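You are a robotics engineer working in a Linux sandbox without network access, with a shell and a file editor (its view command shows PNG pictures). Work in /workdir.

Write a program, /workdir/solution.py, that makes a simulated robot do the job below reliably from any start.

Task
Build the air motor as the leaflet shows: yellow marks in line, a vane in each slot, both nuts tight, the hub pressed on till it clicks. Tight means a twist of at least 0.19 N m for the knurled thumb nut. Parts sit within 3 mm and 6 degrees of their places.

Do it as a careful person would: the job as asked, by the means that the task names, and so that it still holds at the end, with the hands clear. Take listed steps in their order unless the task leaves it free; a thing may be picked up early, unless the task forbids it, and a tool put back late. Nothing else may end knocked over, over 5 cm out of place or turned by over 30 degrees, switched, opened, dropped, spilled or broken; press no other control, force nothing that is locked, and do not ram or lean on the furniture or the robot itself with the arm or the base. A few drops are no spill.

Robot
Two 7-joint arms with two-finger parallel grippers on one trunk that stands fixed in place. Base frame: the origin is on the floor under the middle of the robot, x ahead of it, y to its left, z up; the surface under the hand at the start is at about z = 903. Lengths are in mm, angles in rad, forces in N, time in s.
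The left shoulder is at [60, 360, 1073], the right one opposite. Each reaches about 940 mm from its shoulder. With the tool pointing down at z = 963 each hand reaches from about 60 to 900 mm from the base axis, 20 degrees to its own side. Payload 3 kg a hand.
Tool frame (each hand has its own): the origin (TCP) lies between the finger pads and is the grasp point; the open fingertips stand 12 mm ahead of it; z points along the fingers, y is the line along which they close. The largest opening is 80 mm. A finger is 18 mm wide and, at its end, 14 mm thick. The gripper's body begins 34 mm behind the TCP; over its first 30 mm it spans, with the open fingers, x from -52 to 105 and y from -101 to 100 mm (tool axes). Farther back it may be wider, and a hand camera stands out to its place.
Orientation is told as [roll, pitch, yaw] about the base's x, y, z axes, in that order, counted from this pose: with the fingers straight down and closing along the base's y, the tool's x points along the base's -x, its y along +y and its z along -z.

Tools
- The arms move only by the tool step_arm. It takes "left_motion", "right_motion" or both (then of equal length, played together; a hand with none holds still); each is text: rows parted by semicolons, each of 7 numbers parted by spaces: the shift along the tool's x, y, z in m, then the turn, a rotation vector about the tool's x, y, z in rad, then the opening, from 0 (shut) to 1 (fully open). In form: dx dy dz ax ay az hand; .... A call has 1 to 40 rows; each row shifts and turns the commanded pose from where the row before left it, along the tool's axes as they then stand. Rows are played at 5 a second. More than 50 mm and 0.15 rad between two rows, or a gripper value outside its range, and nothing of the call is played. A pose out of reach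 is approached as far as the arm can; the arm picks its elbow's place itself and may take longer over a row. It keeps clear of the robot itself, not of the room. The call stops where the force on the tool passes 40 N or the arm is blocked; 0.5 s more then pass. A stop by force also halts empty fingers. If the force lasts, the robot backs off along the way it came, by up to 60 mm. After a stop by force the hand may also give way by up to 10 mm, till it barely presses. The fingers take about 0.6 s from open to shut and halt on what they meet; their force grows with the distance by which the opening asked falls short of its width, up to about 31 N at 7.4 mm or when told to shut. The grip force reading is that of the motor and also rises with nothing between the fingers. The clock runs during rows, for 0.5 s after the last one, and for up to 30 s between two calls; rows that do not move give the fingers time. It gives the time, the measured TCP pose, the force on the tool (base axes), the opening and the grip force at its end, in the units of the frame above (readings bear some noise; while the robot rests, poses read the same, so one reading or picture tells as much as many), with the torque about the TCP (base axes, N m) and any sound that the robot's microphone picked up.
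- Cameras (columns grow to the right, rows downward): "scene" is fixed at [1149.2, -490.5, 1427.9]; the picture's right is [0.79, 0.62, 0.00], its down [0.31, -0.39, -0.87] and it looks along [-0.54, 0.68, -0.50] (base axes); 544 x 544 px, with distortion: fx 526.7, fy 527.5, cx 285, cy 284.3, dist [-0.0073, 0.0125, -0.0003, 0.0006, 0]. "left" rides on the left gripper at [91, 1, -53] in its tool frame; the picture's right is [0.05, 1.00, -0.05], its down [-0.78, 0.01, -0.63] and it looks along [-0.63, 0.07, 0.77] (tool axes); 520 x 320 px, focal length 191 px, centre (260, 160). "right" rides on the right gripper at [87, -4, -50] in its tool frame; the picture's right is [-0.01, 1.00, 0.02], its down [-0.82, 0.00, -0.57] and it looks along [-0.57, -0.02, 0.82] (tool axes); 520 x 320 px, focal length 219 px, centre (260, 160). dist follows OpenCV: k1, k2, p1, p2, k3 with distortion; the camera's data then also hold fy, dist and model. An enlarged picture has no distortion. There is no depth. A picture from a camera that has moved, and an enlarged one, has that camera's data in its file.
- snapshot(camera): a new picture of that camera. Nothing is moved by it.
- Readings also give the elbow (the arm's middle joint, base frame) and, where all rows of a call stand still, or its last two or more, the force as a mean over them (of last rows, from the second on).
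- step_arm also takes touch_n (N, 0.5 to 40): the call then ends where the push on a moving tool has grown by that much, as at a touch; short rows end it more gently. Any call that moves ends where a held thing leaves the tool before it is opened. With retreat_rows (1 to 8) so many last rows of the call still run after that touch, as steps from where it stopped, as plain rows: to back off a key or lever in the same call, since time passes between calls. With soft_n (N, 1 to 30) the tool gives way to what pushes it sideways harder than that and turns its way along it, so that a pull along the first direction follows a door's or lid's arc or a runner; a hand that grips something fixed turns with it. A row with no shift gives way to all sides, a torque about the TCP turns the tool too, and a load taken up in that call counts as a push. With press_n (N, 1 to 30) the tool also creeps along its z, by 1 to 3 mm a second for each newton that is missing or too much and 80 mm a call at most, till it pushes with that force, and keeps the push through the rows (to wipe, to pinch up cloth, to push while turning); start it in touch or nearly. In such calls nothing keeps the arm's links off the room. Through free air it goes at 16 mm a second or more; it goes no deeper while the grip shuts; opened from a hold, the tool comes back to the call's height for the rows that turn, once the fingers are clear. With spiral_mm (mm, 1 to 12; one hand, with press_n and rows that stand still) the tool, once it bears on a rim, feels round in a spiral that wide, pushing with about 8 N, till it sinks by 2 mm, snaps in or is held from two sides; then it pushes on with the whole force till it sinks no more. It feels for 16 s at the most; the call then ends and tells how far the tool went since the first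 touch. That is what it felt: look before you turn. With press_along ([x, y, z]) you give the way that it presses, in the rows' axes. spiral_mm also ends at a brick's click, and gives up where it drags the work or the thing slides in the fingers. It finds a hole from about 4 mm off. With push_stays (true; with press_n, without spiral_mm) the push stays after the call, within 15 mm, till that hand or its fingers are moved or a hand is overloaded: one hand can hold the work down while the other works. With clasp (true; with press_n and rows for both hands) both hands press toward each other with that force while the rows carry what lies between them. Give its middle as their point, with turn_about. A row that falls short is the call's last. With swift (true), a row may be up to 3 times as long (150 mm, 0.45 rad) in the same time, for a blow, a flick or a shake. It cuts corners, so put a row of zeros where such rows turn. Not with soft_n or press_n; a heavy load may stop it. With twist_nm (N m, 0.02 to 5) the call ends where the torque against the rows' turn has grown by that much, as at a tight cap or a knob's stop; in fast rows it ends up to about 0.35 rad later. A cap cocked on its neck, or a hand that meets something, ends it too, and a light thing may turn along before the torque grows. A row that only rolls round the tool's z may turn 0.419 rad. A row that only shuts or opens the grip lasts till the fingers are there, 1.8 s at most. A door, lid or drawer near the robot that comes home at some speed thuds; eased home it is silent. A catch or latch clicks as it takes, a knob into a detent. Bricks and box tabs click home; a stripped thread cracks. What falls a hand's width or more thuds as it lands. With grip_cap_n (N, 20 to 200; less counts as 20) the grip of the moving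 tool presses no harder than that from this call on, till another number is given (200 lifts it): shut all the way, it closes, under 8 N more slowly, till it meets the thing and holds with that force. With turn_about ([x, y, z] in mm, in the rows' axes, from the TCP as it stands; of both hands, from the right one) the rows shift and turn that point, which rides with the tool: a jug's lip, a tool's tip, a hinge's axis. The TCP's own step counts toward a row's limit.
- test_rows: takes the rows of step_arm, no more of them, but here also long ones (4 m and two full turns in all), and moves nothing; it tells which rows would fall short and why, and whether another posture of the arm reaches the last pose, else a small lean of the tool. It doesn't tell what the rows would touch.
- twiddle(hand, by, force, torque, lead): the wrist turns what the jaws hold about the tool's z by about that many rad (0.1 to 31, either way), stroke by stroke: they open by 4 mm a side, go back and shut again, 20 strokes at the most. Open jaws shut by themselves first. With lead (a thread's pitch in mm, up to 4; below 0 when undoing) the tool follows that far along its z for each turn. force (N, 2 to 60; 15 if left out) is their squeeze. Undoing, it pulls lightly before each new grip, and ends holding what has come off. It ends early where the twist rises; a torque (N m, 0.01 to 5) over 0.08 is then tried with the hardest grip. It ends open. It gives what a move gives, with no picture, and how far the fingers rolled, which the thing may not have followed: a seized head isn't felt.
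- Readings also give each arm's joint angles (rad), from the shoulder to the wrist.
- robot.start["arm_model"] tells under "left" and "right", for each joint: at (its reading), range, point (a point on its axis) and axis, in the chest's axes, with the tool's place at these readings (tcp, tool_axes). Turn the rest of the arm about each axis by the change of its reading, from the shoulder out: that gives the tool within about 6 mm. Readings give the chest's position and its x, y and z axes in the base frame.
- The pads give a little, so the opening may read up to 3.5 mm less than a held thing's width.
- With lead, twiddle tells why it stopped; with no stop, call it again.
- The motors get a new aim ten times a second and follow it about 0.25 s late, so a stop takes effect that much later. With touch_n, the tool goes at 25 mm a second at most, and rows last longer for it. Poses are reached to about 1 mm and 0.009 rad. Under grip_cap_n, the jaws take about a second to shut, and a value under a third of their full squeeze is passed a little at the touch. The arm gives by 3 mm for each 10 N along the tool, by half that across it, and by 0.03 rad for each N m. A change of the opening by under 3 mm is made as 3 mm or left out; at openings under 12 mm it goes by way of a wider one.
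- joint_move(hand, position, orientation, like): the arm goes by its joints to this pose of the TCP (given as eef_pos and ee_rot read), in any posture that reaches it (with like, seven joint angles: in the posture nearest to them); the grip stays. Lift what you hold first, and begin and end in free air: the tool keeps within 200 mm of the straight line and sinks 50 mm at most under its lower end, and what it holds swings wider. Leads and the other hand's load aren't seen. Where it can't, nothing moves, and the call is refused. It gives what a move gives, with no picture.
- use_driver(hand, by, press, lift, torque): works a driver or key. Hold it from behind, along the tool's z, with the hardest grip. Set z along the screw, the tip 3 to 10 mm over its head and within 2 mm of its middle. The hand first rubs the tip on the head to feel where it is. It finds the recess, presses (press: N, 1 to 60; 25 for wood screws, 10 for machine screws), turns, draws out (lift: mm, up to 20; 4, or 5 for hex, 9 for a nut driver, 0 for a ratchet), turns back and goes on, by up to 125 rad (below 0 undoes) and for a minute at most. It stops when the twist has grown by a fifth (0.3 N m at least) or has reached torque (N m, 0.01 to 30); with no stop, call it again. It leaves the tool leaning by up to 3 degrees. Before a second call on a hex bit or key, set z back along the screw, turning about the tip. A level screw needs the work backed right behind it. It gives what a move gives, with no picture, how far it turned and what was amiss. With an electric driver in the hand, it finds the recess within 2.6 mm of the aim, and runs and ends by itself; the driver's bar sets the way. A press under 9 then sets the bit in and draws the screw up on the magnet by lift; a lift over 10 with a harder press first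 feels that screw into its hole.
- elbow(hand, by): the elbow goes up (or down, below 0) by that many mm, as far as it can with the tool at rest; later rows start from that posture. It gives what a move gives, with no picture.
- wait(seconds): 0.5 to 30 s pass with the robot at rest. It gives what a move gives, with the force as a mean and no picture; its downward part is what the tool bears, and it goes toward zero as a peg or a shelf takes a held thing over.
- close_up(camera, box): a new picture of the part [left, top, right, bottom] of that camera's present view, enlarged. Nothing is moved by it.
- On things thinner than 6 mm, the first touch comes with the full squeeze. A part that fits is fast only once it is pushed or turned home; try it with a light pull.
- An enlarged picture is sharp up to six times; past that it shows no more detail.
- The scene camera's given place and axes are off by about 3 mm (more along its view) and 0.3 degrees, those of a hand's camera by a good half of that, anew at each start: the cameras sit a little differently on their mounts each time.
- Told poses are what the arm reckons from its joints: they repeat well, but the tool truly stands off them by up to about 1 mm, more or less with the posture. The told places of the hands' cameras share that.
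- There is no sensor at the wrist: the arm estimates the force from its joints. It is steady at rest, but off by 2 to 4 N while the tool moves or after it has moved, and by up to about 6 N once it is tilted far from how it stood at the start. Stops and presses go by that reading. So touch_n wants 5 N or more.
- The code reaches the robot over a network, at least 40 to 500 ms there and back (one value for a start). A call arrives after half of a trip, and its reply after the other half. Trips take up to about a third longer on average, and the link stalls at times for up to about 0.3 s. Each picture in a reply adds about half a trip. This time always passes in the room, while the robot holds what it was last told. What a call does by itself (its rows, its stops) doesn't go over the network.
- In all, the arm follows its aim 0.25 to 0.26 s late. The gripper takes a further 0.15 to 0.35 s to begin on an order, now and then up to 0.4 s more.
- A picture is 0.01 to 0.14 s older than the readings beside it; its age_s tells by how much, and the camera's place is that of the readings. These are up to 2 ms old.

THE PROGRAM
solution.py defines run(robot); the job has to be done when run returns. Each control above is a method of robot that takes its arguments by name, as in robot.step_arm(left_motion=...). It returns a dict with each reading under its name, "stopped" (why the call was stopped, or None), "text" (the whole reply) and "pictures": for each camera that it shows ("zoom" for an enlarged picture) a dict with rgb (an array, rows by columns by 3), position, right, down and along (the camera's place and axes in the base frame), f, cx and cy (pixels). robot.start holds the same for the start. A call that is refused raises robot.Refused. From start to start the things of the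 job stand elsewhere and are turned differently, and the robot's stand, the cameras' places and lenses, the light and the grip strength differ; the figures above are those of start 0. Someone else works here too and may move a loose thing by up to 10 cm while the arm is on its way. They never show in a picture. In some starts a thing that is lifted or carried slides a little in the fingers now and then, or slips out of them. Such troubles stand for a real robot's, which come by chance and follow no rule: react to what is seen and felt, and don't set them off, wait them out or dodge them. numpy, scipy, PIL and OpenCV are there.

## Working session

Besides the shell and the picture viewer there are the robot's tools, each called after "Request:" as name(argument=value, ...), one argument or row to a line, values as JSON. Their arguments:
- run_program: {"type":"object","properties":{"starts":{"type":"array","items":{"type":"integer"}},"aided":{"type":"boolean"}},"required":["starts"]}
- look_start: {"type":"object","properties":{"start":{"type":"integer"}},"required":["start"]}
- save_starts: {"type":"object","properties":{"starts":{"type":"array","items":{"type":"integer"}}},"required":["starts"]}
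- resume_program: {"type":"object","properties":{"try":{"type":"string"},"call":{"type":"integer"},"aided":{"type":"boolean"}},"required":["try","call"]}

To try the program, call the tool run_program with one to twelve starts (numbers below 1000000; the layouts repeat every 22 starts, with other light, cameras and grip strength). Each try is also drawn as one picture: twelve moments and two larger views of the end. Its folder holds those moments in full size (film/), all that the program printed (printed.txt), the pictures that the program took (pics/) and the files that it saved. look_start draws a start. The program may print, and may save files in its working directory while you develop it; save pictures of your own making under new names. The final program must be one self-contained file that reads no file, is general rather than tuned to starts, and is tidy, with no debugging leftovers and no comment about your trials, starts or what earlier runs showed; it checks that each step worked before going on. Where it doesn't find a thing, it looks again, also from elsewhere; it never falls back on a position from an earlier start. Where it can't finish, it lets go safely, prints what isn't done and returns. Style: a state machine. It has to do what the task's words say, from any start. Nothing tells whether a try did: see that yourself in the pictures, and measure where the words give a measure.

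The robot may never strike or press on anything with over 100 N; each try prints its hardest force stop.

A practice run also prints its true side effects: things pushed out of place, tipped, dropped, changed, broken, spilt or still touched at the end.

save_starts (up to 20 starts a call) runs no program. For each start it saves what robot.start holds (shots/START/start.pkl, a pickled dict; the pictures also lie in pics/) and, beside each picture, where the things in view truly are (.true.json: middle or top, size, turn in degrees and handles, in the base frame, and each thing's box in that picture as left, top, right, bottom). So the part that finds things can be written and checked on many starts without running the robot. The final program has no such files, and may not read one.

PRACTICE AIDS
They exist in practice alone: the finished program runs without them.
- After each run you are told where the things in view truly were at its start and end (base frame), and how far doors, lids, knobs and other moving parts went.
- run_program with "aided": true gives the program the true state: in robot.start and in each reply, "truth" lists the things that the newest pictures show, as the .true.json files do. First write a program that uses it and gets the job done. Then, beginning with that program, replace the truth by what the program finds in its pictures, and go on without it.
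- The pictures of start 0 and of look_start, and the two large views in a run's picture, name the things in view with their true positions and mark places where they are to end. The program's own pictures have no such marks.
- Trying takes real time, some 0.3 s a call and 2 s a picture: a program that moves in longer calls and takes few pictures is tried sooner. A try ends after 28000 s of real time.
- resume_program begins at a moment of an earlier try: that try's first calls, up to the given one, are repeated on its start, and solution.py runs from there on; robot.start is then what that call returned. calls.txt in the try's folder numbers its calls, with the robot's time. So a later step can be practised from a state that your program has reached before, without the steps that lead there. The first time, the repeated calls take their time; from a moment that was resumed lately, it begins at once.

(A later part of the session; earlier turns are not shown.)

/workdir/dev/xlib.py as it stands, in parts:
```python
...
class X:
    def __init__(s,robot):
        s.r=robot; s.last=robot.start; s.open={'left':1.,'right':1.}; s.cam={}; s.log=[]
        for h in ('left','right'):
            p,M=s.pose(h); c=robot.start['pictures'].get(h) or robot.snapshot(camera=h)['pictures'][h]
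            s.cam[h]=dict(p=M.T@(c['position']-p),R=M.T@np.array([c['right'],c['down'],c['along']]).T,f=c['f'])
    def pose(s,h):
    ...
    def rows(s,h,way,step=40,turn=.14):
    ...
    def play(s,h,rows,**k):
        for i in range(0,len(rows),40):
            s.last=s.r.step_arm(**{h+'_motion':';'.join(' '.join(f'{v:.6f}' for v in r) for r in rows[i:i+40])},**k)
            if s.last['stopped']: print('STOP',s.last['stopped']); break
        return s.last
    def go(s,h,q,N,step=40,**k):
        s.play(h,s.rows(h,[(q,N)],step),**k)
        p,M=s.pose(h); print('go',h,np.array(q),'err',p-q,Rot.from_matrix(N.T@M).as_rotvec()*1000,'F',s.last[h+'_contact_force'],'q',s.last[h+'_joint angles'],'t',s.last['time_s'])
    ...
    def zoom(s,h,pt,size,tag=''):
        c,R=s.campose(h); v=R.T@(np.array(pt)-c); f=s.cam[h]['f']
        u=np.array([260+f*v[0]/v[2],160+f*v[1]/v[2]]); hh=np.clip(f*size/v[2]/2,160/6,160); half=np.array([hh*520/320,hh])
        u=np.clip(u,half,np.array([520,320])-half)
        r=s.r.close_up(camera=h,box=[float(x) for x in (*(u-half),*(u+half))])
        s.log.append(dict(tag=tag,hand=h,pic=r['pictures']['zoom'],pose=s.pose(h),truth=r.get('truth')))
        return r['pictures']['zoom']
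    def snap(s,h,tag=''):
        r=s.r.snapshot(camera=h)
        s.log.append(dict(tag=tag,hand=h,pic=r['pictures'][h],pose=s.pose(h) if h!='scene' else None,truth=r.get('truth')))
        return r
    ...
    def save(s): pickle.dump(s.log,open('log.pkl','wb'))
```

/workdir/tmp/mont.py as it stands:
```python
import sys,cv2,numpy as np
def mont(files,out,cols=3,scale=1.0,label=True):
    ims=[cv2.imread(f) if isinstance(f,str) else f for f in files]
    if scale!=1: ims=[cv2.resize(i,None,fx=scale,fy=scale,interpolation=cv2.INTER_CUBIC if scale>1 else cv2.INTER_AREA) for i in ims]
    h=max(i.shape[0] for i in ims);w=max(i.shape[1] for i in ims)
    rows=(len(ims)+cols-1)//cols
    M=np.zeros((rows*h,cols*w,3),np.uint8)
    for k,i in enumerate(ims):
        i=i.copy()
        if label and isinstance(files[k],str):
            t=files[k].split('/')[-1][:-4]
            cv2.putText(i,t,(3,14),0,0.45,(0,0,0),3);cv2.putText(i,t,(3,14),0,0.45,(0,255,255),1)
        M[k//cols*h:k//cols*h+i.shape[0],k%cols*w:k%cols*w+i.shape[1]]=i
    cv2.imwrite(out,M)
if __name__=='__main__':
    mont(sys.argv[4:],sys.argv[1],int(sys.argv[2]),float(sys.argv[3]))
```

View /workdir/tmp/a.png

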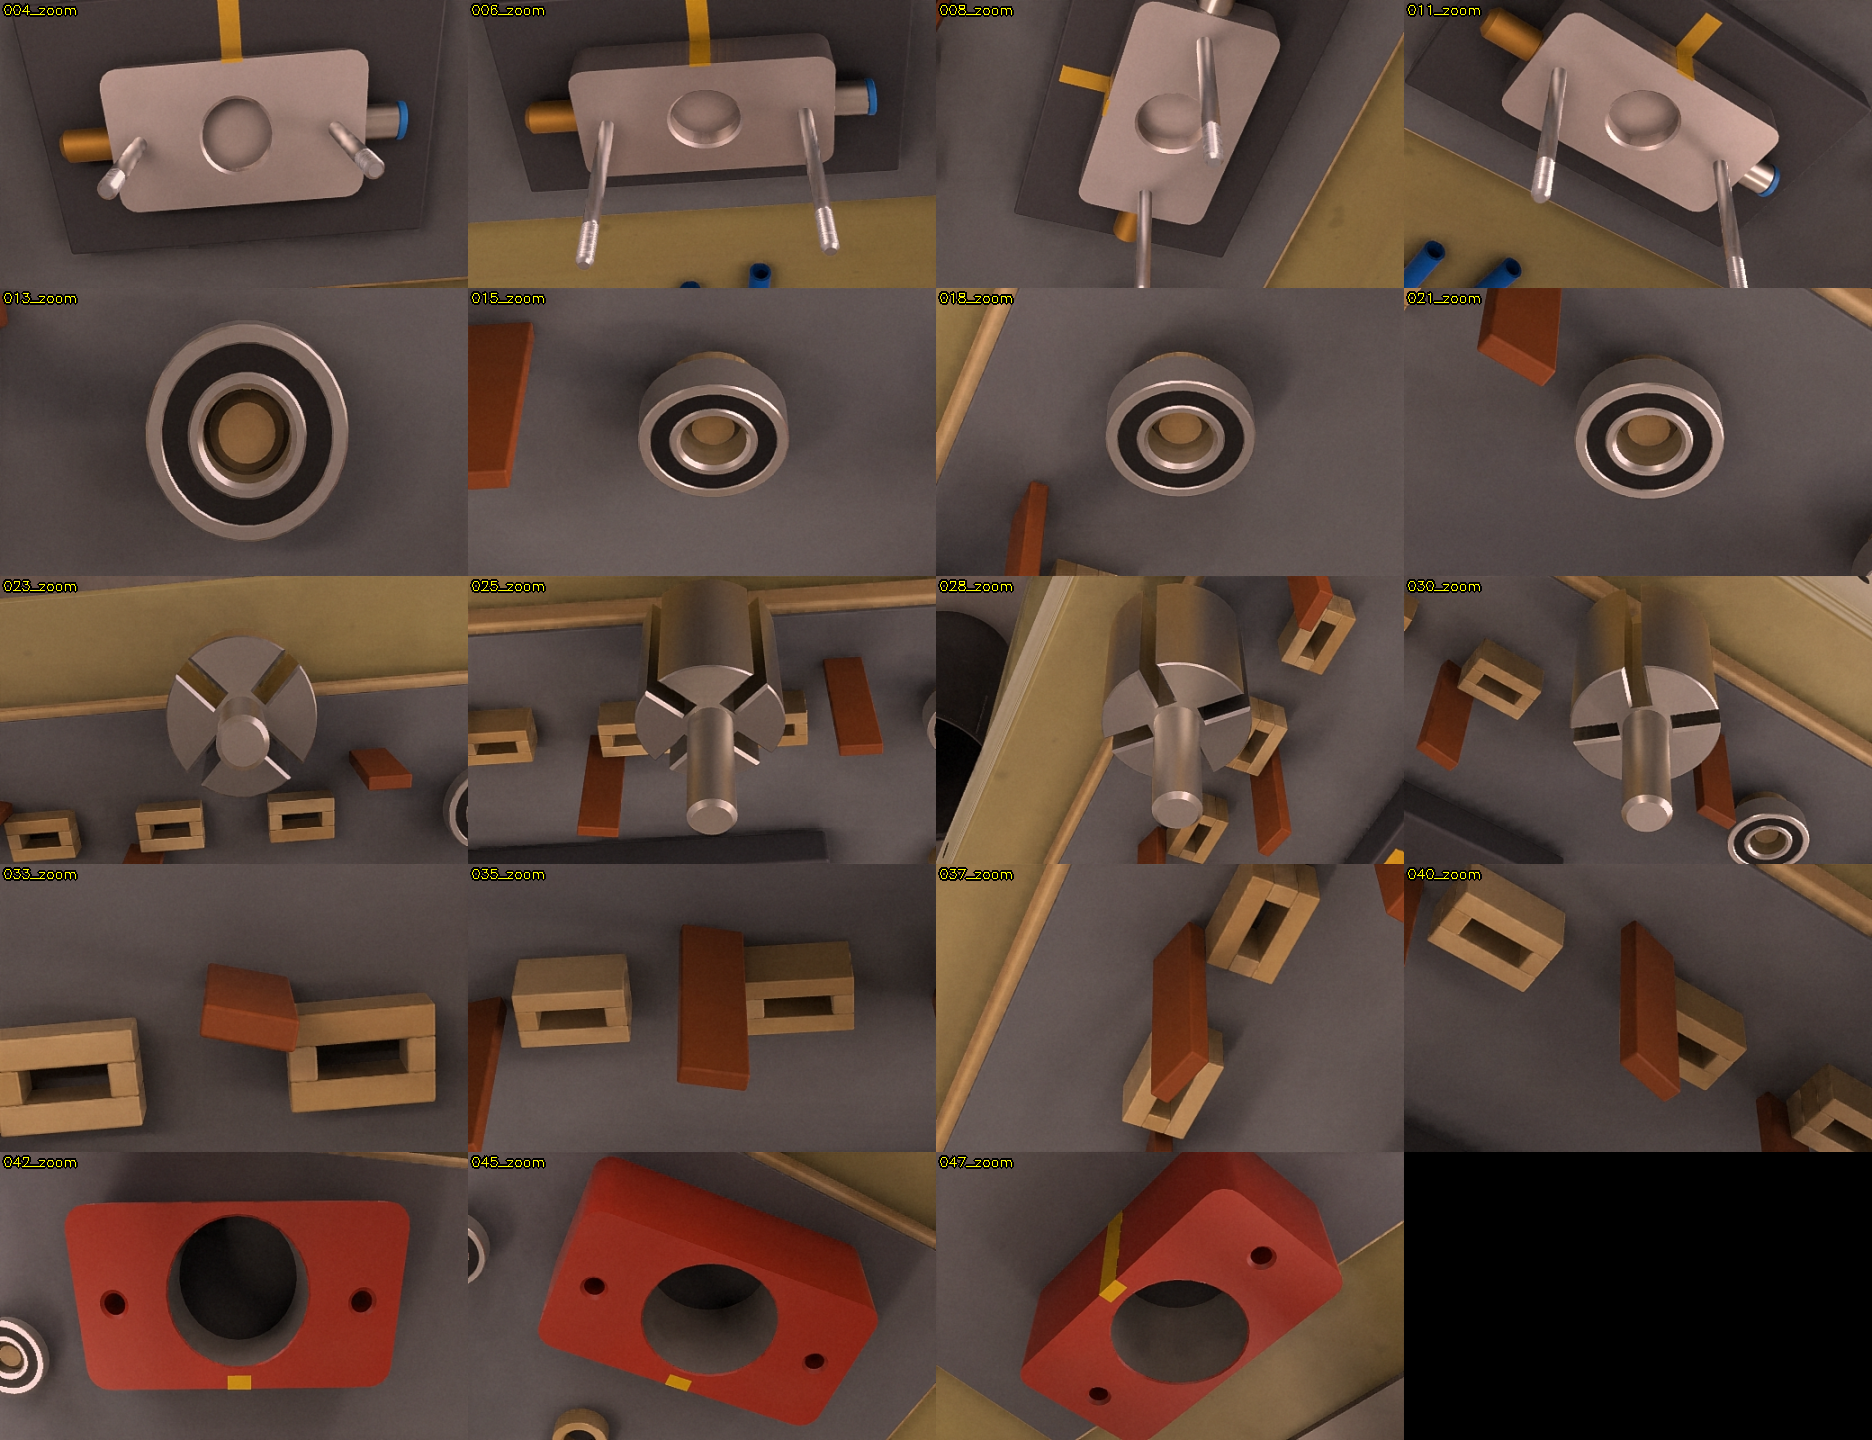

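View /workdir/tmp/b.png

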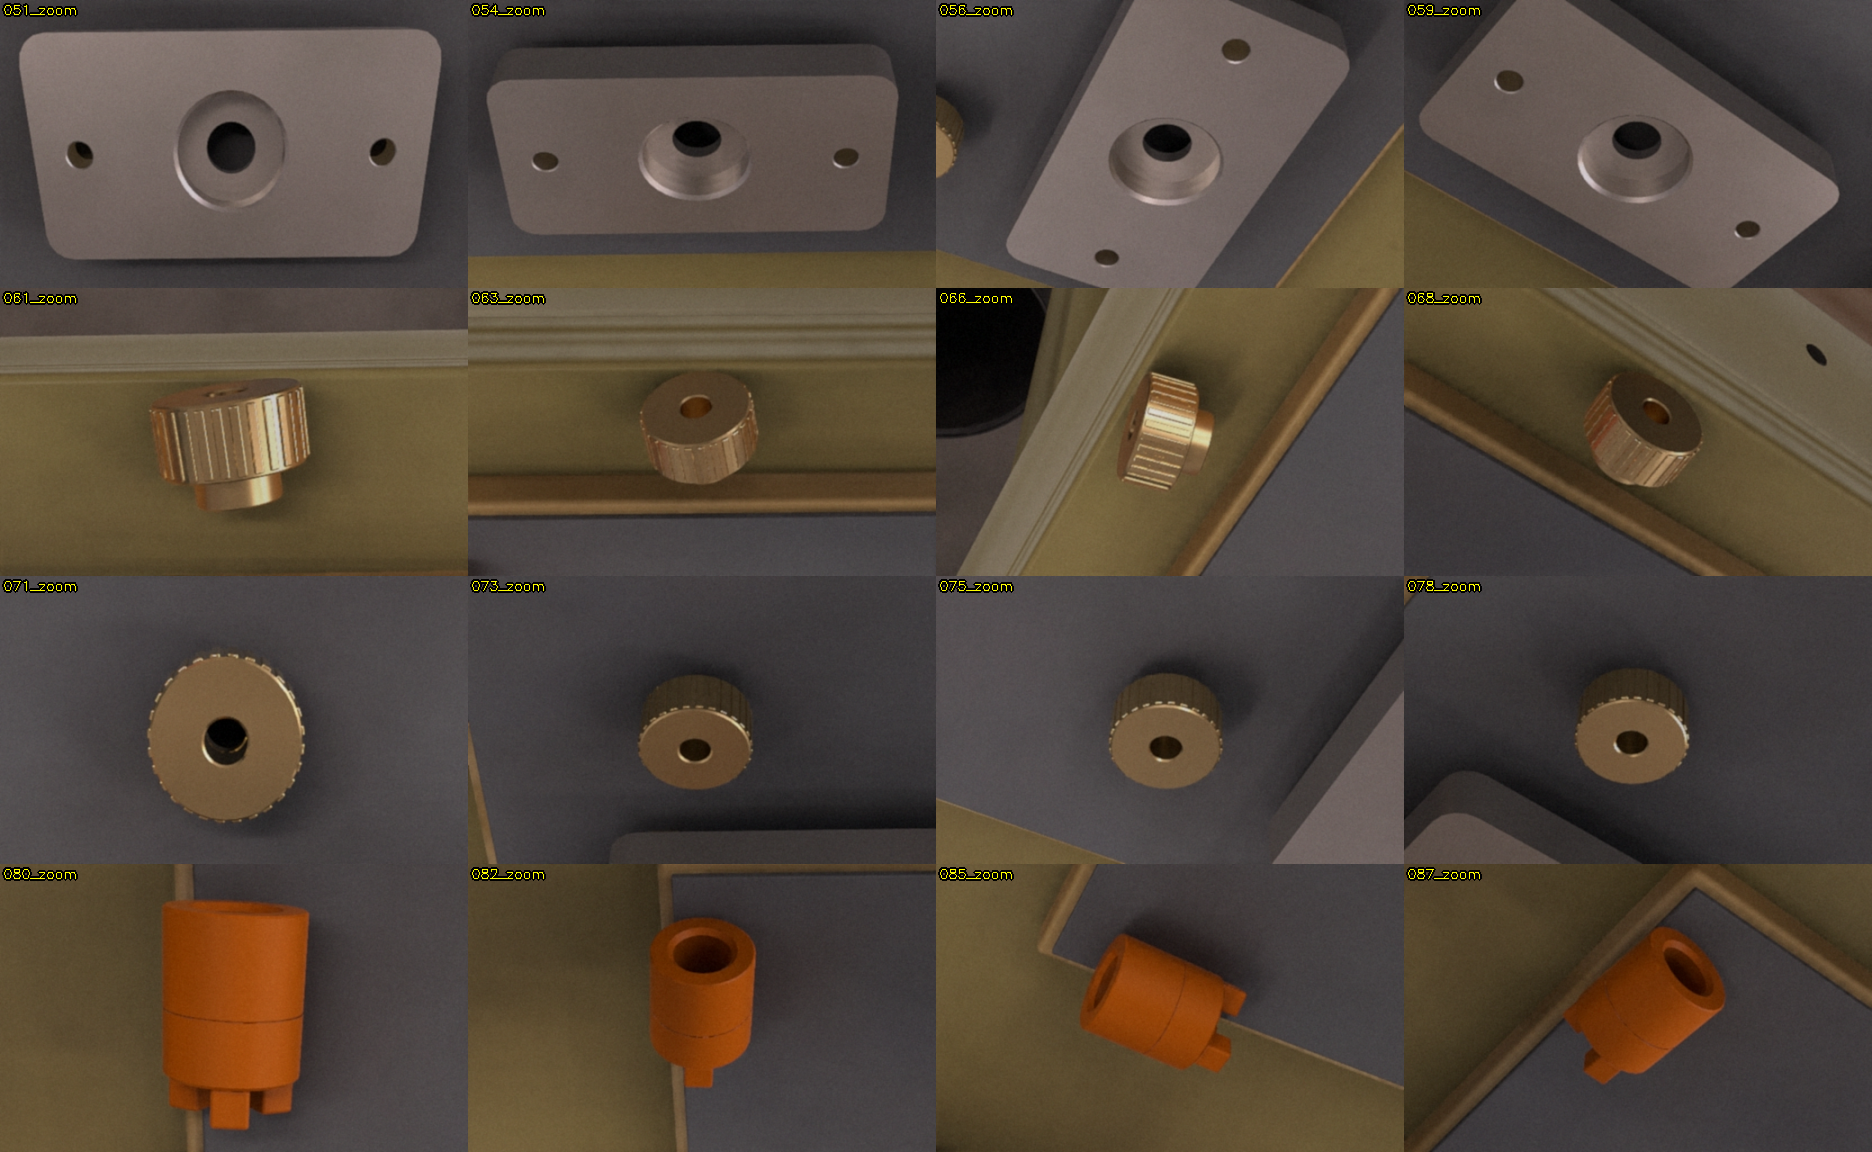

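```bash
cd /workdir; mkdir -p src; cat > src/a_geometry.py <<'E'
import itertools
from dataclasses import dataclass, field, replace

import cv2
import numpy as np
from scipy.spatial.transform import Rotation

# ---------------------------------------------------------------- poses

UP = np.array([0.0, 0.0, 1.0])


def shift(x=0.0, y=0.0, z=0.0):
    pose = np.eye(4)
    pose[:3, 3] = x, y, z
    return pose


def turn(x=0.0, y=0.0, z=0.0):
    """The pose that turns by the rotation vector (x, y, z)."""
    pose = np.eye(4)
    pose[:3, :3] = cv2.Rodrigues(np.array([x, y, z], float))[0]
    return pose


def inverse(pose):
    out = np.eye(4)
    out[:3, :3] = pose[:3, :3].T
    out[:3, 3] = -pose[:3, 3] @ pose[:3, :3]
    return out


def carry(pose, points):
    return np.asarray(points, float) @ pose[:3, :3].T + pose[:3, 3]


def placed(pose, point):
    """The same orientation at another place."""
    out = pose.copy()
    out[:3, 3] = point
    return out


def turned(pose, vector, about=None):
    """The pose turned by a rotation vector in base axes, about a point or its own origin."""
    about = pose[:3, 3] if about is None else np.asarray(about, float)
    return shift(*about) @ turn(*vector) @ shift(*-about) @ pose


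def turn_between(start, end):
    """The rotation vector, in base axes, from one pose to another."""
    return Rotation.from_matrix(end[:3, :3] @ start[:3, :3].T).as_rotvec()


def length(vector):
    return float(np.linalg.norm(vector))


def unit(vectors):
    return vectors / (np.linalg.norm(vectors, axis=-1, keepdims=True) + 1e-12)


def tilt_of(pose):
    return float(np.arccos(np.clip(pose[2, 2], -1, 1)))


def yaw_of(vector):
    return float(np.arctan2(vector[1], vector[0]))


def wrapped(angle, period=2 * np.pi):
    return (angle + period / 2) % period - period / 2


DOWN = turn(y=np.pi)

# ---------------------------------------------------------------- shapes


class Block:
    """A box with rounded upright corners; with full rounding, a cylinder."""

    def __init__(self, half_x, half_y, low, high, radius=0.0, at=(0.0, 0.0), yaw=0.0):
        self.half = np.array([half_x, half_y], float)
        self.low, self.high, self.radius = low, high, radius
        self.pose = turn(z=yaw) @ shift(*at)
        signs = np.array([[1, 1], [-1, 1], [-1, -1], [1, -1]])
        corners = np.unique(signs * (self.half - radius), axis=0)
        self.corners = carry(self.pose, np.c_[corners, np.zeros(len(corners))])
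        angles = yaw + np.linspace(0, 2 * np.pi, 24 if radius else 4, endpoint=False)
        sides = np.c_[np.cos(angles), np.sin(angles), 0 * angles]
        self.normals = np.vstack([sides, UP, -UP])
        self.offsets = np.r_[(sides @ self.corners.T).max(1) + 0.99 * radius, high, -low]

    def hides(self, points, eye, margin):
        """Which of the points the block, grown by margin, hides from the eye."""
        outside = points @ self.normals.T - self.offsets - margin
        rate = (eye - points) @ self.normals.T + 1e-9
        crossing = -outside / rate
        enter = np.where(rate < 0, crossing, 0).max(1)
        leave = np.where(rate > 0, crossing, 1).min(1)
        return np.maximum(enter, 0) < np.minimum(leave, 1)

    def distance(self, points):
        local = carry(inverse(self.pose), points)
        over = np.abs(local[..., :2]) - self.half + self.radius
        side = np.linalg.norm(np.maximum(over, 0), axis=-1) + np.minimum(over.max(-1), 0) - self.radius
        end = np.maximum(self.low - local[..., 2], local[..., 2] - self.high)
        return np.hypot(np.maximum(side, 0), np.maximum(end, 0)) + np.minimum(np.maximum(side, end), 0)

    def rim(self, z):
        """The outline at one height, as a polyline."""
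        inner, points = self.half - self.radius, []
        for k, sign in enumerate(([1, 1], [-1, 1], [-1, -1], [1, -1])):
            angles = (k + np.linspace(0, 1, 13)) * np.pi / 2
            points.append(sign * inner + self.radius * np.c_[np.cos(angles), np.sin(angles)])
        points = np.vstack(points + [points[0][:1]])
        return carry(self.pose, np.c_[points, np.full(len(points), z)])

    def flanks(self, eye, step):
        """Points on the upright edges and outlines that the eye sees."""
        feet = self.corners
        if self.radius:
            away = (eye - feet) * [1, 1, 0]
            cos = np.minimum(self.radius / (np.linalg.norm(away, axis=1, keepdims=True) + 1e-9), 1)
            ahead = unit(away)
            across = ahead[:, [1, 0, 2]] * [-1, 1, 0] * np.sqrt(1 - cos ** 2)
            feet = np.vstack([feet + self.radius * (ahead * cos + side * across) for side in (-1, 1)])
        count = max(1, int((self.high - self.low) / step + 0.37))
        heights = self.low + (np.arange(count) + 0.5) / count * (self.high - self.low)
        return (feet[:, None] + heights[:, None] * UP).reshape(-1, 3)


def rod(radius, low, high, at=(0.0, 0.0)):
    return Block(radius, radius, low, high, radius, at)


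def ring(radius, z, at=(0.0, 0.0), start=0.0, end=2 * np.pi):
    angles = np.linspace(start, end, 73)
    return np.c_[at[0] + radius * np.cos(angles), at[1] + radius * np.sin(angles), np.full(73, z)]


def along(line, step):
    """Evenly spread points of a polyline, and its direction at each."""
    line = np.asarray(line, float)
    run = np.r_[0, np.cumsum(np.linalg.norm(np.diff(line, axis=0), axis=1))]
    count = max(1, int(run[-1] / step + 0.37))
    marks = (np.arange(count) + 0.5) / count * run[-1]
    before, after = (np.column_stack([np.interp(marks + d, run, c) for c in line.T]) for d in (-0.05, 0.05))
    return (before + after) / 2, unit(after - before)


class Shape:
    """A part: blocks for its bulk and polylines for the edges that pictures show of it."""

    def __init__(self, blocks, lines):
        self.blocks, self.lines = blocks, lines
        self.height = max(block.high for block in blocks)
        self.middle = np.array([0, 0, self.height / 2])
        self.skin = np.vstack([
            along(block.rim(z), 3.0)[0]
            for block in blocks
            for z in np.linspace(block.low, block.high, int((block.high - block.low) / 5) + 2)])
        self.reach = float(np.linalg.norm(self.skin - self.middle, axis=1).max())
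        self.sampled = {}

    def hides(self, points, eye, margin):
        return np.any([block.hides(points, eye, margin) for block in self.blocks], axis=0)

    def all_edges(self, eye, step):
        if step not in self.sampled:
            self.sampled[step] = [np.vstack(a) for a in zip(*(along(line, step) for line in self.lines))]
        points, ways = self.sampled[step]
        flanks = np.vstack([block.flanks(eye, step) for block in self.blocks])
        return np.vstack([points, flanks]), np.vstack([ways, np.tile(UP, (len(flanks), 1))])

    def edges(self, eye, step):
        """Points and directions of the edges in sight of an eye, all in the shape's frame."""
        points, ways = self.all_edges(eye, step)
        seen = ~self.hides(points, eye, -0.1)
        return points[seen], ways[seen]
E
cat > dev/measure.py <<'E'
import sys,pickle
sys.path.insert(0,'/workdir/tmp')
exec(open('/workdir/src/a_geometry.py').read())
from mont import mont
from scipy.optimize import least_squares
np.set_printoptions(precision=2,suppress=True,linewidth=200)
D=dict(bk_a=85,bk_b=52,bk_h=12,g_h=30,a=52,b=28,cr=8,pk=14.2,pkc=15.2,st=40,st_r=3,st_h=99,mk=4,
 cy_h=40,cy_r=23,cy_e=2,cy_hc=4.5,cy_hr=3.5,pl_h=13,pl_d=8,pl_r=7,pl_hr=3.5,
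 ro_r=20,ro_s=7.5,ro_t=47,ro_h=79,sh_r=6,sh_c=4.8,sl=2.3,slc=3,sl_in=7,
 be_r=14,be_h=8,be_1=11.8,be_2=8.3,be_3=7.1,va_a=6.2,va_b=2,va_h=39,nu_r=11.6,nu_c=7,nu_ch=6,nu_h=16,nu_hr=3.2,hu_r=11,hu_l=24,hu_h=30,hu_g=14,hu_b=7.2,dg_a=2.5,dg_b=2.8,dg_r=7.5)
def mk(name,d):
    g=type('g',(),d)
    if name=='base':
        k=Block(g.bk_a,g.bk_b,0,g.bk_h); p=Block(g.a,g.b,g.bk_h,g.g_h,g.cr)
        return [k,p]+[rod(g.st_r,g.g_h,g.st_h-1,(s*g.st,0)) for s in(-1,1)],[k.rim(g.bk_h),k.rim(0),p.rim(g.g_h),p.rim(g.bk_h),ring(g.pkc,g.g_h)]+[ring(g.st_r-1,g.st_h,(s*g.st,0)) for s in(-1,1)]+[[[s*g.mk,-g.b,g.g_h],[s*g.mk,-g.b,g.bk_h],[s*g.mk,-48,g.bk_h]] for s in(-1,1)]
    if name=='cyl':
        p=Block(g.a,g.b,0,g.cy_h,g.cr)
        return [p],[p.rim(0),p.rim(g.cy_h),ring(g.cy_r,g.cy_h,(0,g.cy_e))]+[ring(g.cy_hc,g.cy_h,(s*g.st,0)) for s in(-1,1)]
    if name=='plate':
        p=Block(g.a,g.b,0,g.pl_h,g.cr)
        return [p],[p.rim(0),p.rim(g.pl_h),ring(g.pkc,g.pl_h)]+[ring(g.pl_hr,g.pl_h,(s*g.st,0)) for s in(-1,1)]
    if name=='bearing':
        return [rod(g.be_r,0,g.be_h)],[ring(g.be_r,0)]+[ring(r,g.be_h) for r in (g.be_r,g.be_1,g.be_2,g.be_3)]
    if name=='vane':
        p=Block(g.va_a,g.va_b,0,g.va_h); return [p],[p.rim(0),p.rim(g.va_h)]
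    if name=='rotor':
        L=[ring(g.sh_c,g.ro_h),ring(g.sh_r,g.ro_h-(g.sh_r-g.sh_c))]
        for k in range(4):
            a=k*np.pi/2
            L+=[ring(g.ro_r,z,start=a+.17,end=a+np.pi/2-.17) for z in (g.ro_s,g.ro_t)]
            for s in(-1,1):
                e=np.sqrt(g.ro_r**2-g.sl**2)
                L+=[carry(turn(z=a),[[8,s*g.slc,g.ro_t],[19.5,s*g.slc,g.ro_t]]),carry(turn(z=a),[[e,s*g.sl,g.ro_s],[e,s*g.sl,g.ro_t-1]])]
        return [rod(g.ro_r,g.ro_s,g.ro_t),rod(g.sh_r,1,g.ro_h-1.3)],L
    if name[:3]=='nut':
        return [rod(g.nu_r,g.nu_ch,g.nu_h),rod(g.nu_c,0,g.nu_ch)],[ring(g.nu_r,g.nu_h),ring(g.nu_r,g.nu_ch),ring(g.nu_c,0),ring(g.nu_hr,0),ring(g.nu_hr,g.nu_h)]
    if name=='hub':
        dogs=[Block(g.dg_a,g.dg_b,g.hu_l,g.hu_h,0,(g.dg_r,0),k*2*np.pi/3) for k in range(3)]
        return [rod(g.hu_r,0,g.hu_l)]+dogs,[ring(g.hu_r,0),ring(g.hu_r,g.hu_l),ring(g.hu_b,0)]+[b.rim(g.hu_h) for b in dogs]
class S2(Shape):
    def __init__(s,b,l): s.blocks,s.lines,s.sampled=b,l,{}
def cam(p):
    T=np.eye(4);u,_,v=np.linalg.svd(np.array([p['right'],p['down'],p['along']]).T);T[:3,:3]=u@v;T[:3,3]=p['position'];return T
def proj(p,C,P):
    v=carry(inverse(C),P);return v[:,:2]/v[:,2:]*p['f']+[p['cx']-.5,p['cy']-.5]
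def search(img,u,n,L):
    t=n[:,::-1]*[1,-1]; o=np.arange(-L-2,L+3)
    pr=0
    for k in(-2,0,2):
        q=(u[:,None]+n[:,None]*o[:,None]+t[:,None]*k).astype('f4'); pr=pr+cv2.remap(img,q[...,0],q[...,1],cv2.INTER_LINEAR,borderMode=cv2.BORDER_REPLICATE)/3
    g=np.linalg.norm(pr[:,2:]-pr[:,:-2],axis=2); a,b,c=g[:,:-2],g[:,1:-1],g[:,2:]
    pk=(b>a)&(b>=c); pos=o[2:-2]+np.where(pk,.5*(a-c)/(a-2*b+c-1e-6),0)
    w=pk*b**2/(b**2+10**2)*np.exp(-.5*(pos/(L*.5))**2); j=w.argmax(1); i=np.arange(len(j))
    return pos[i,j],(pk*b**2/(b**2+10**2))[i,j]
log=pickle.load(open('/workdir/runs/007_start11/log.pkl','rb'))
s0=.99; d2r=np.pi/180
P=dict(base=shift(709,76,913)@turn(z=-86*d2r),bearing=shift(591,196,920),rotor=shift(559,114,913)@turn(z=139*d2r),vane=shift(593,29,913)@turn(z=80*d2r),cyl=shift(670,303,913)@turn(z=10*d2r),plate=shift(747,-114,921)@turn(z=-86*d2r),nut=shift(688,-148,913),
 nut90=shift(553,-139,912)@turn(z=191*d2r)@turn(y=np.pi/2)@shift(z=-8),hub=shift(608,-200,924)@turn(z=2*d2r)@turn(y=np.pi/2)@turn(z=np.pi)@shift(z=-15))
fix={'left':np.zeros(6),'right':np.zeros(6)}; vfix=[np.zeros(3) for e in log]
imgs=[cv2.GaussianBlur(e['pic']['rgb'].astype('f4'),(0,0),.8) for e in log]
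names=list(P); keys=[k for k in D if k!='a']; s=s0
for it,L in enumerate([22,18,14,10,8,8,6,6,5,4,4,3,3,2,2]):
    freeD=it>=3
    N=6*len(names)+12+3*len(log)+len(keys)+1; H=np.zeros((N,N)); b=np.zeros(N); outs=[]; rs=[]
    sh={n:S2(*mk(n,D)) for n in names}; shd={(n,k):S2(*mk(n,{**D,k:D[k]+1e-4})) for n in names for k in keys} if freeD else {}
    for vi,e in enumerate(log):
        n=e['tag'];p=e['pic'];f=fix[e['hand']]; C=shift(*vfix[vi])@cam(p)@shift(*f[:3])@turn(*f[3:]); T=P[n]
        eye=carry(inverse(T),C[:3,3])/s; pts,ws=sh[n].all_edges(eye,1.); vis=~sh[n].hides(pts,eye,-.1)
        u=proj(p,C,carry(T,pts*s)); vis&=(u>4).all(1)&(u<[515,315]).all(1); u=u[vis]; W=carry(T,pts[vis]*s)
        t=unit(proj(p,C,carry(T,(pts+ws*.1)[vis]*s))-u); nn=t[:,::-1]*[1,-1]
        r,w=search(imgs[vi],u,nn,L); w=w/(1+(r/(L*.35))**2); rs.append(np.sqrt((w*r*r).sum()/w.sum()))
        J=np.zeros((len(u),N)); dd=lambda u2,eps:((u2-u)*nn).sum(1)/eps
        for k in range(6):
            v=np.zeros(6);v[k]=1e-4
            J[:,6*names.index(n)+k]=dd(proj(p,C,carry(shift(*v[:3])@turned(T,v[3:]),pts[vis]*s)),1e-4)
            J[:,6*len(names)+6*(e['hand']=='right')+k]=dd(proj(p,C@shift(*v[:3])@turn(*v[3:]),W),1e-4)
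            if k<3: J[:,6*len(names)+12+3*vi+k]=dd(proj(p,shift(*v[:3])@C,W),1e-4)
        if freeD:
            for ki,k in enumerate(keys):
                p2=shd[n,k].all_edges(eye,1.)[0]
                if len(p2)==len(pts): J[:,N-1-len(keys)+ki]=dd(proj(p,C,carry(T,p2[vis]*s)),1e-4)
            J[:,-1]=dd(proj(p,C,carry(T,pts[vis]*(s+1e-6))),1e-6)
        H+=J.T@(J*w[:,None])*.1; b+=J.T@(w*r)*.1
        im=np.ascontiguousarray(p['rgb'][...,::-1])
        for q,rr,ww in zip(u,r,w): cv2.circle(im,tuple(int(x) for x in np.round(q*16)),12,(0,255,0) if ww>.3 else (255,0,255),-1,cv2.LINE_AA,4)
        outs.append(im)
    sig=np.r_[np.concatenate([[10,10,10]+([.1,.1,.1] if n in('hub','nut90') else [1e-5,1e-5,.1]) for n in names]),[2,2,2,.003,.003,.003]*2,[.25]*3*len(log),[1.]*len(keys),.01]
    cur=np.zeros(N);cur[6*len(names):6*len(names)+12+3*len(log)]=np.r_[fix['left'],fix['right'],np.concatenate(vfix)]
    x=np.linalg.solve(H+np.diag(sig**-2.),b-cur/sig**2)
    for i,n in enumerate(names): P[n]=shift(*x[6*i:6*i+3])@turned(P[n],x[6*i+3:6*i+6])
    o=6*len(names);fix['left']+=x[o:o+6];fix['right']+=x[o+6:o+12]
    for vi in range(len(log)): vfix[vi]+=x[o+12+3*vi:o+15+3*vi]
    for ki,k in enumerate(keys): D[k]+=x[N-1-len(keys)+ki]
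    s+=x[-1]
print(s,np.array(rs)); print({k:round(float(v),2) for k,v in D.items()}); print({k:(v[:3],v[3:]*1000) for k,v in fix.items()}); print(np.array(vfix).std(0))
for n in P: print(n,P[n][:3,3],P[n][:3,2],yaw_of(P[n][:3,0])/d2r)
mont([outs[i] for i in (0,1,2,5,8,9,11,13,14,16,18,20,23,25,28,31,33,34)],'/workdir/tmp/a.png',4,.9)
E
export OPENBLAS_NUM_THREADS=1; time python3 dev/measure.py
```

```text
0.9883153847545296 [0.36 0.37 0.35 0.37 0.64 0.58 0.58 0.53 0.4  0.39 0.38 0.44 0.38 0.41 0.5  0.4  0.37 0.32 0.36 0.36 0.24 0.26 0.25 0.83 0.58 0.54 0.63 0.55 0.44 0.49 0.45 0.44 0.47 0.41 0.48]
{'bk_a': 84.31, 'bk_b': 51.32, 'bk_h': 13.92, 'g_h': 29.99, 'a': 52.0, 'b': 28.02, 'cr': 7.42, 'pk': 14.2, 'pkc': 15.3, 'st': 39.97, 'st_r': 2.99, 'st_h': 96.95, 'mk': 4.12, 'cy_h': 39.72, 'cy_r': 22.52, 'cy_e': 2.32, 'cy_hc': 4.47, 'cy_hr': 3.5, 'pl_h': 12.97, 'pl_d': 8.0, 'pl_r': 7.0, 'pl_hr': 3.31, 'ro_r': 19.96, 'ro_s': 7.78, 'ro_t': 46.77, 'ro_h': 78.97, 'sh_r': 6.03, 'sh_c': 4.79, 'sl': 2.24, 'slc': 3.07, 'sl_in': 7.0, 'be_r': 13.8, 'be_h': 7.89, 'be_1': 11.74, 'be_2': 8.03, 'be_3': 6.85, 'va_a': 6.1, 'va_b': 1.92, 'va_h': 38.49, 'nu_r': 11.61, 'nu_c': 6.88, 'nu_ch': 5.19, 'nu_h': 15.62, 'nu_hr': 3.28, 'hu_r': 10.95, 'hu_l': 23.53, 'hu_h': 29.72, 'hu_g': 14.0, 'hu_b': 7.29, 'dg_a': 2.66, 'dg_b': 3.0, 'dg_r': 7.32}
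{'left': (array([-1.75,  0.37,  0.35]), array([-0.26, -0.29,  0.15])), 'right': (array([ 0.42, -1.53, -0.96]), array([-1.16,  0.12, -1.28]))}
[0.15 0.13 0.08]
base [708.81  75.86 914.36] [-0.  0.  1.] -85.91172738566817
bearing [591.38 196.27 918.92] [ 0. -0.  1.] -13.36943547183691
rotor [559.27 114.14 911.74] [-0.  0.  1.] 139.2612550139058
vane [592.98  29.   912.02] [-0. -0.  1.] 79.95437887872558
cyl [670.05 302.75 912.42] [-0.  0.  1.] 9.633099378305248
plate [ 747.15 -114.62  919.01] [-0. -0.  1.] -85.91323331913269
nut [ 688.33 -148.71  911.22] [-0. -0.  1.] -2.73203289711177
nut90 [ 560.33 -137.36  911.22] [-0.98 -0.17 -0.01] 74.9081410905785
hub [ 593.24 -199.98  921.98] [1.   0.01 0.01] -173.22361962735016
real	0m19.096s
user	0m18.660s
sys	0m0.311s
```

View /workdir/tmp/a.png

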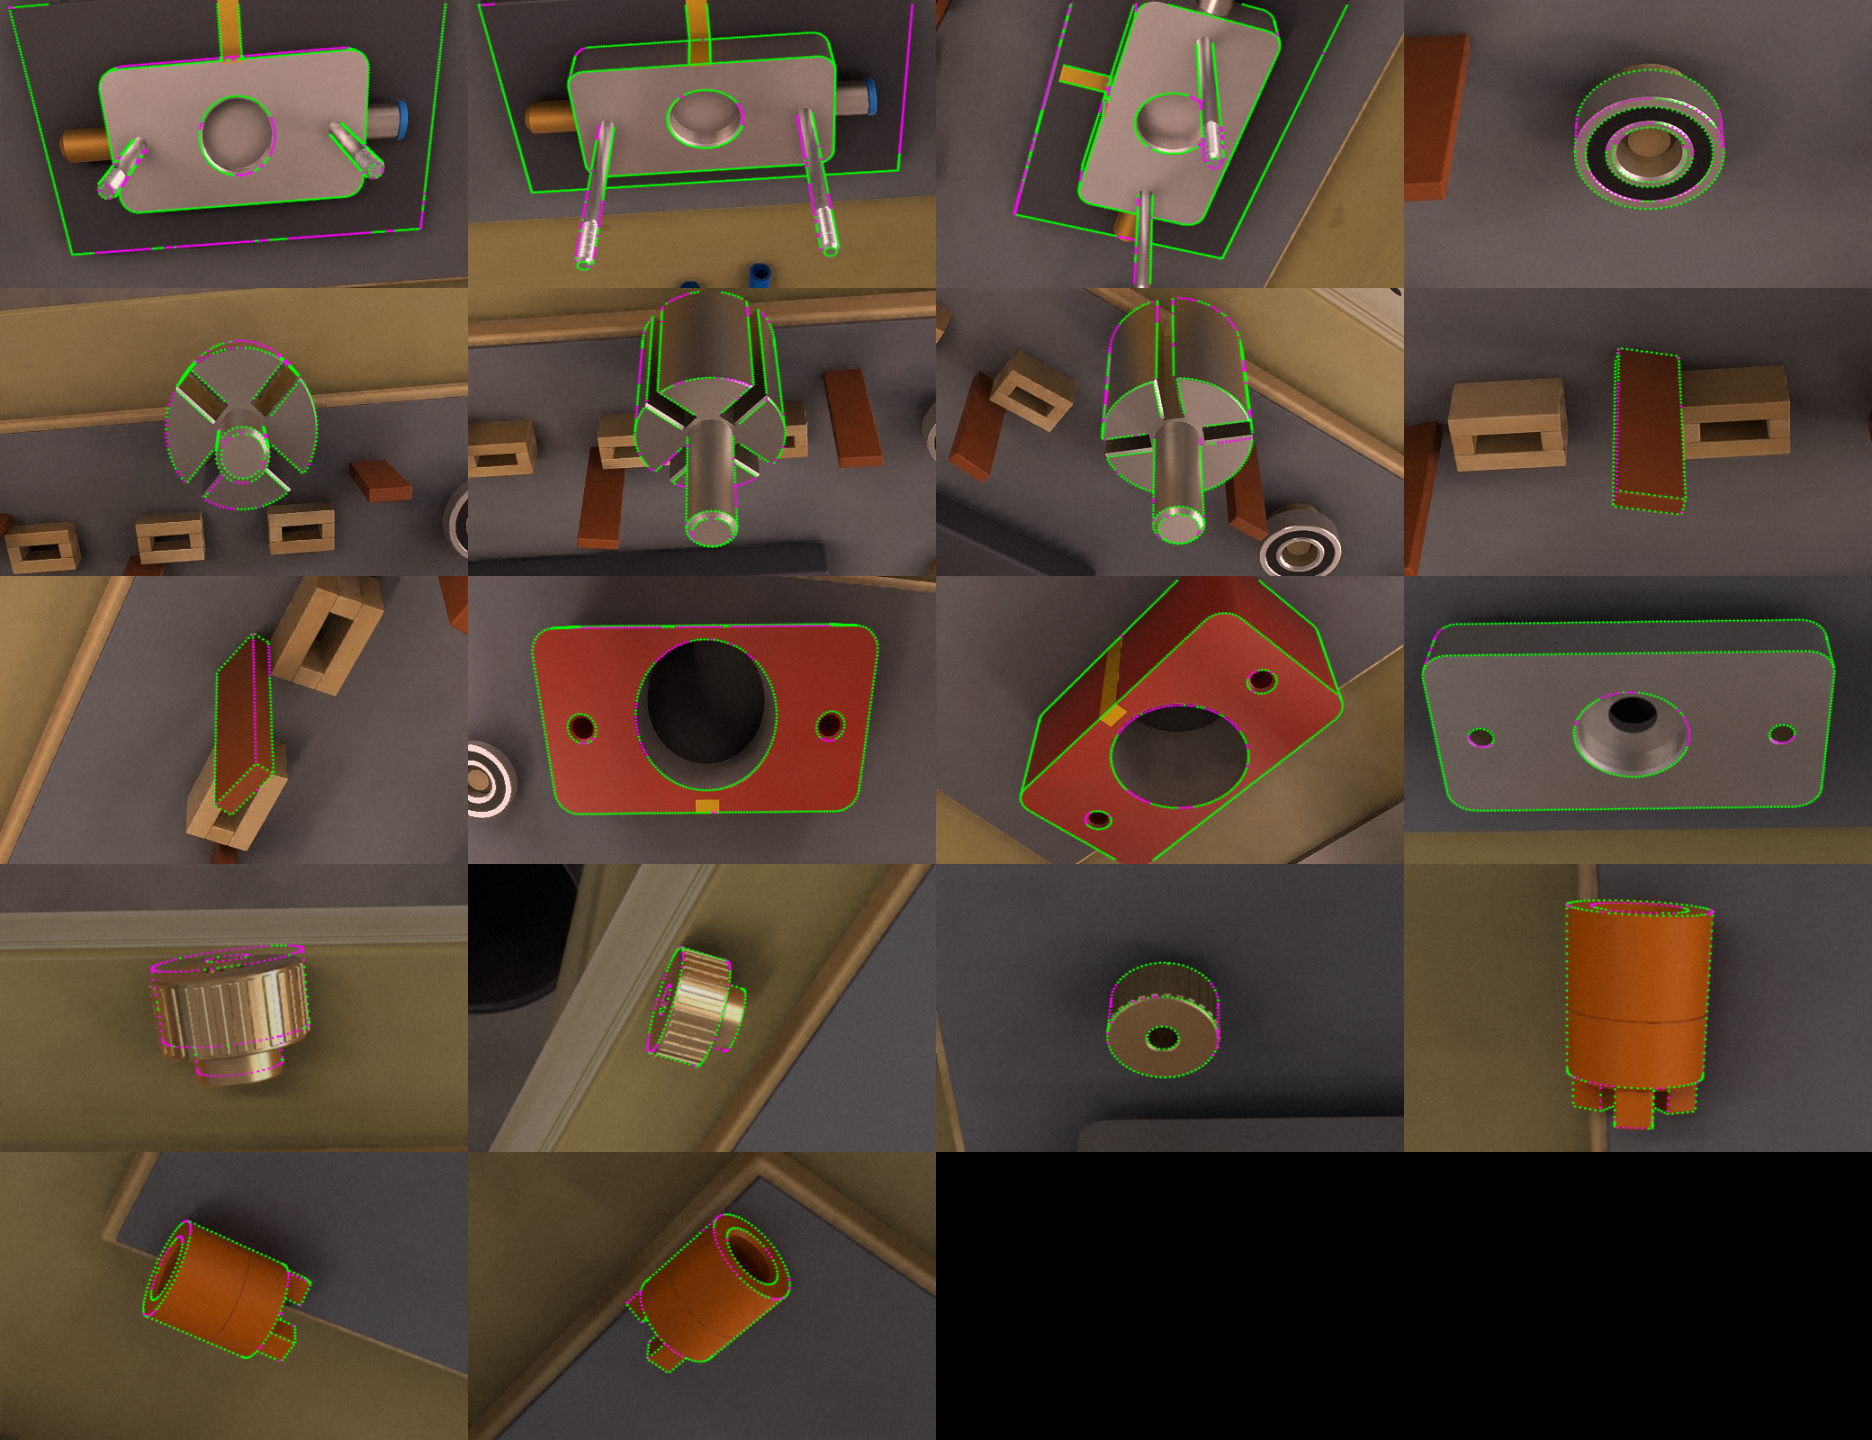

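```bash
cd /workdir
cat > src/c_arm.py <<'E'


# ---------------------------------------------------------------- arms


class Chain:
    """Forward and inverse kinematics of one arm, for many postures at once."""

    STRETCHED = 0.62

    def __init__(self, model, chest):
        self.rest = np.array(model["at"])
        self.low, self.high = np.array(model["range"]).T + [[0.12], [-0.12]]
        self.low[3] = self.STRETCHED
        self.points = carry(chest, model["point"])
        self.axes = unit(np.array(model["axis"]) @ chest[:3, :3].T)
        self.tool = shift(*model["tcp"])
        self.tool[:3, :3] = np.array(model["tool_axes"]).T
        self.tool = chest @ self.tool
        self.shoulder = self.points[0]
        self.crosses = [np.cross(np.eye(3), axis) for axis in self.axes]

    def forward(self, joints):
        """Tool poses, and a point and the axis of each joint, for rows of joint angles."""
        poses = np.tile(np.eye(4), (len(joints), 1, 1))
        points, axes = [], []
        for angle, point, axis, cross in zip((joints - self.rest).T, self.points, self.axes, self.crosses):
            points.append(poses[:, :3, :3] @ point + poses[:, :3, 3])
            axes.append(poses[:, :3, :3] @ axis)
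            step = np.tile(np.eye(4), (len(joints), 1, 1))
            angle = angle[:, None, None]
            step[:, :3, :3] += np.sin(angle) * cross + (1 - np.cos(angle)) * (cross @ cross)
            step[:, :3, 3] = point - step[:, :3, :3] @ point
            poses = poses @ step
        return poses @ self.tool, np.stack(points, 1), np.stack(axes, 1)

    def solve(self, goals, seeds, rounds=25):
        """Joint angles with the elbow up, and whether each goal is reached."""
        goals = np.asarray(goals)
        joints = np.array(np.broadcast_to(seeds, (len(goals), 7)))
        for _ in range(rounds):
            poses, points, axes = self.forward(joints)
            twist = Rotation.from_matrix(goals[:, :3, :3] @ poses[:, :3, :3].transpose(0, 2, 1)).as_rotvec()
            error = np.c_[(goals - poses)[:, :3, 3] / 300, twist, -0.03 * joints[:, 2]]
            slope = np.zeros((len(goals), 7, 7))
            slope[..., :3] = np.cross(axes, poses[:, None, :3, 3] - points) / 300
            slope[..., 3:6] = axes
            slope[:, 2, 6] = 0.03
            step = np.linalg.solve(slope @ slope.transpose(0, 2, 1) + 1e-3 * np.eye(7), slope @ error[..., None])[..., 0]
            step /= np.maximum(1, np.abs(step).max(1, keepdims=True) / 0.35)
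            joints = np.clip(joints + step, self.low, self.high)
        return joints, np.abs(error[:, :6]).max(1) < 0.003

    def postures(self, goals):
        """As solve, beginning from a plain posture that faces each goal."""
        goals = np.asarray(goals)
        out = goals[:, :3, 3] - self.shoulder
        bearing = np.arctan2(out[:, 1], out[:, 0])
        heading = np.arctan2(-goals[:, 0, 1] - goals[:, 1, 0], goals[:, 1, 1] - goals[:, 0, 0])
        sense = np.sign(self.axes[0, 2])
        seeds = np.tile([0.0, 0.3, 0.0, 1.7, 0.0, 1.1, 0.0], (len(goals), 1))
        seeds[:, 0] = sense * bearing
        middle = (self.low[6] + self.high[6]) / 2
        seeds[:, 6] = middle + wrapped(sense * (bearing - heading) - middle)
        return self.solve(goals, seeds)
E
cat > solution.py <<'E'
import sys,os
sys.path.insert(0,'/workdir/dev')
os.environ['OPENBLAS_NUM_THREADS']='1'
import xlib
exec(open('/workdir/src/a_geometry.py').read()+open('/workdir/src/c_arm.py').read().split('class Arm')[0])
def run(robot):
    sys.stdout=open('log.txt','w',buffering=1)
    x=xlib.X(robot)
    import json,re
    n=int(re.search(r'start(\d+)',os.getcwd()).group(1))%22
    th={(t['name'],tuple(t['centre'])):t for c in ['scene','right','left'] for t in json.load(open(f'/workdir/shots/{n}/pics/000_{c}.true.json'))['things']}
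    b=sorted([np.array(k[1]) for k in th if 'bearing' in k[0]],key=lambda p:p[1])
    u=unit(b[1]-b[0]); s=length(b[1]-b[0])/70; v=np.array([u[1],-u[0],0])
    base=b[0]+s*(-129.5*u+110*v-11*UP); yaw=yaw_of(v)
    chest=shift(*robot.start['chest position'])
    ch={h:Chain(robot.start['arm_model'][h],chest) for h in('left','right')}
    for h,y in(('left',190),('right',-190)):
        p,M=x.pose(h)
        x.play(h,x.rows(h,[([p[0],p[1],1290],M),([520,y,1290],xlib.DOWN)]))
    for h in('left','right'):
        x.zoom(h,x.pose(h)[0]-[5,0,0],66,'fingers')
        x.log[-1]['w']=x.last[h+'_gripper_width']
        x.snap(h,'home')
    x.go('right',[400,-450,1290],xlib.DOWN)
    prev='left'
    for a in (280,140,0,-140,-280):
        c=base+a*u-160*v+375*UP
        h='left' if c[1]>0 else 'right'
        if h!=prev: x.go('left',[400,450,1290],xlib.DOWN); prev=h
        N=turn(z=yaw)@DOWN
        G=[placed(N,c-k*20*v-N[:3,:3]@x.cam[h]['p']) for k in range(12)]
        q,ok=ch[h].postures(G); k=np.argmax(ok); print(k,q[k])
        x.go(h,G[k][:3,3],N[:3,:3])
        x.snap(h,'wide')
        x.zoom(h,base+a*u-75*v,260,'tile')
        x.zoom(h,base+a*u+70*v,220,'tile')
    x.save()
E
```

```text
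(no output)
```

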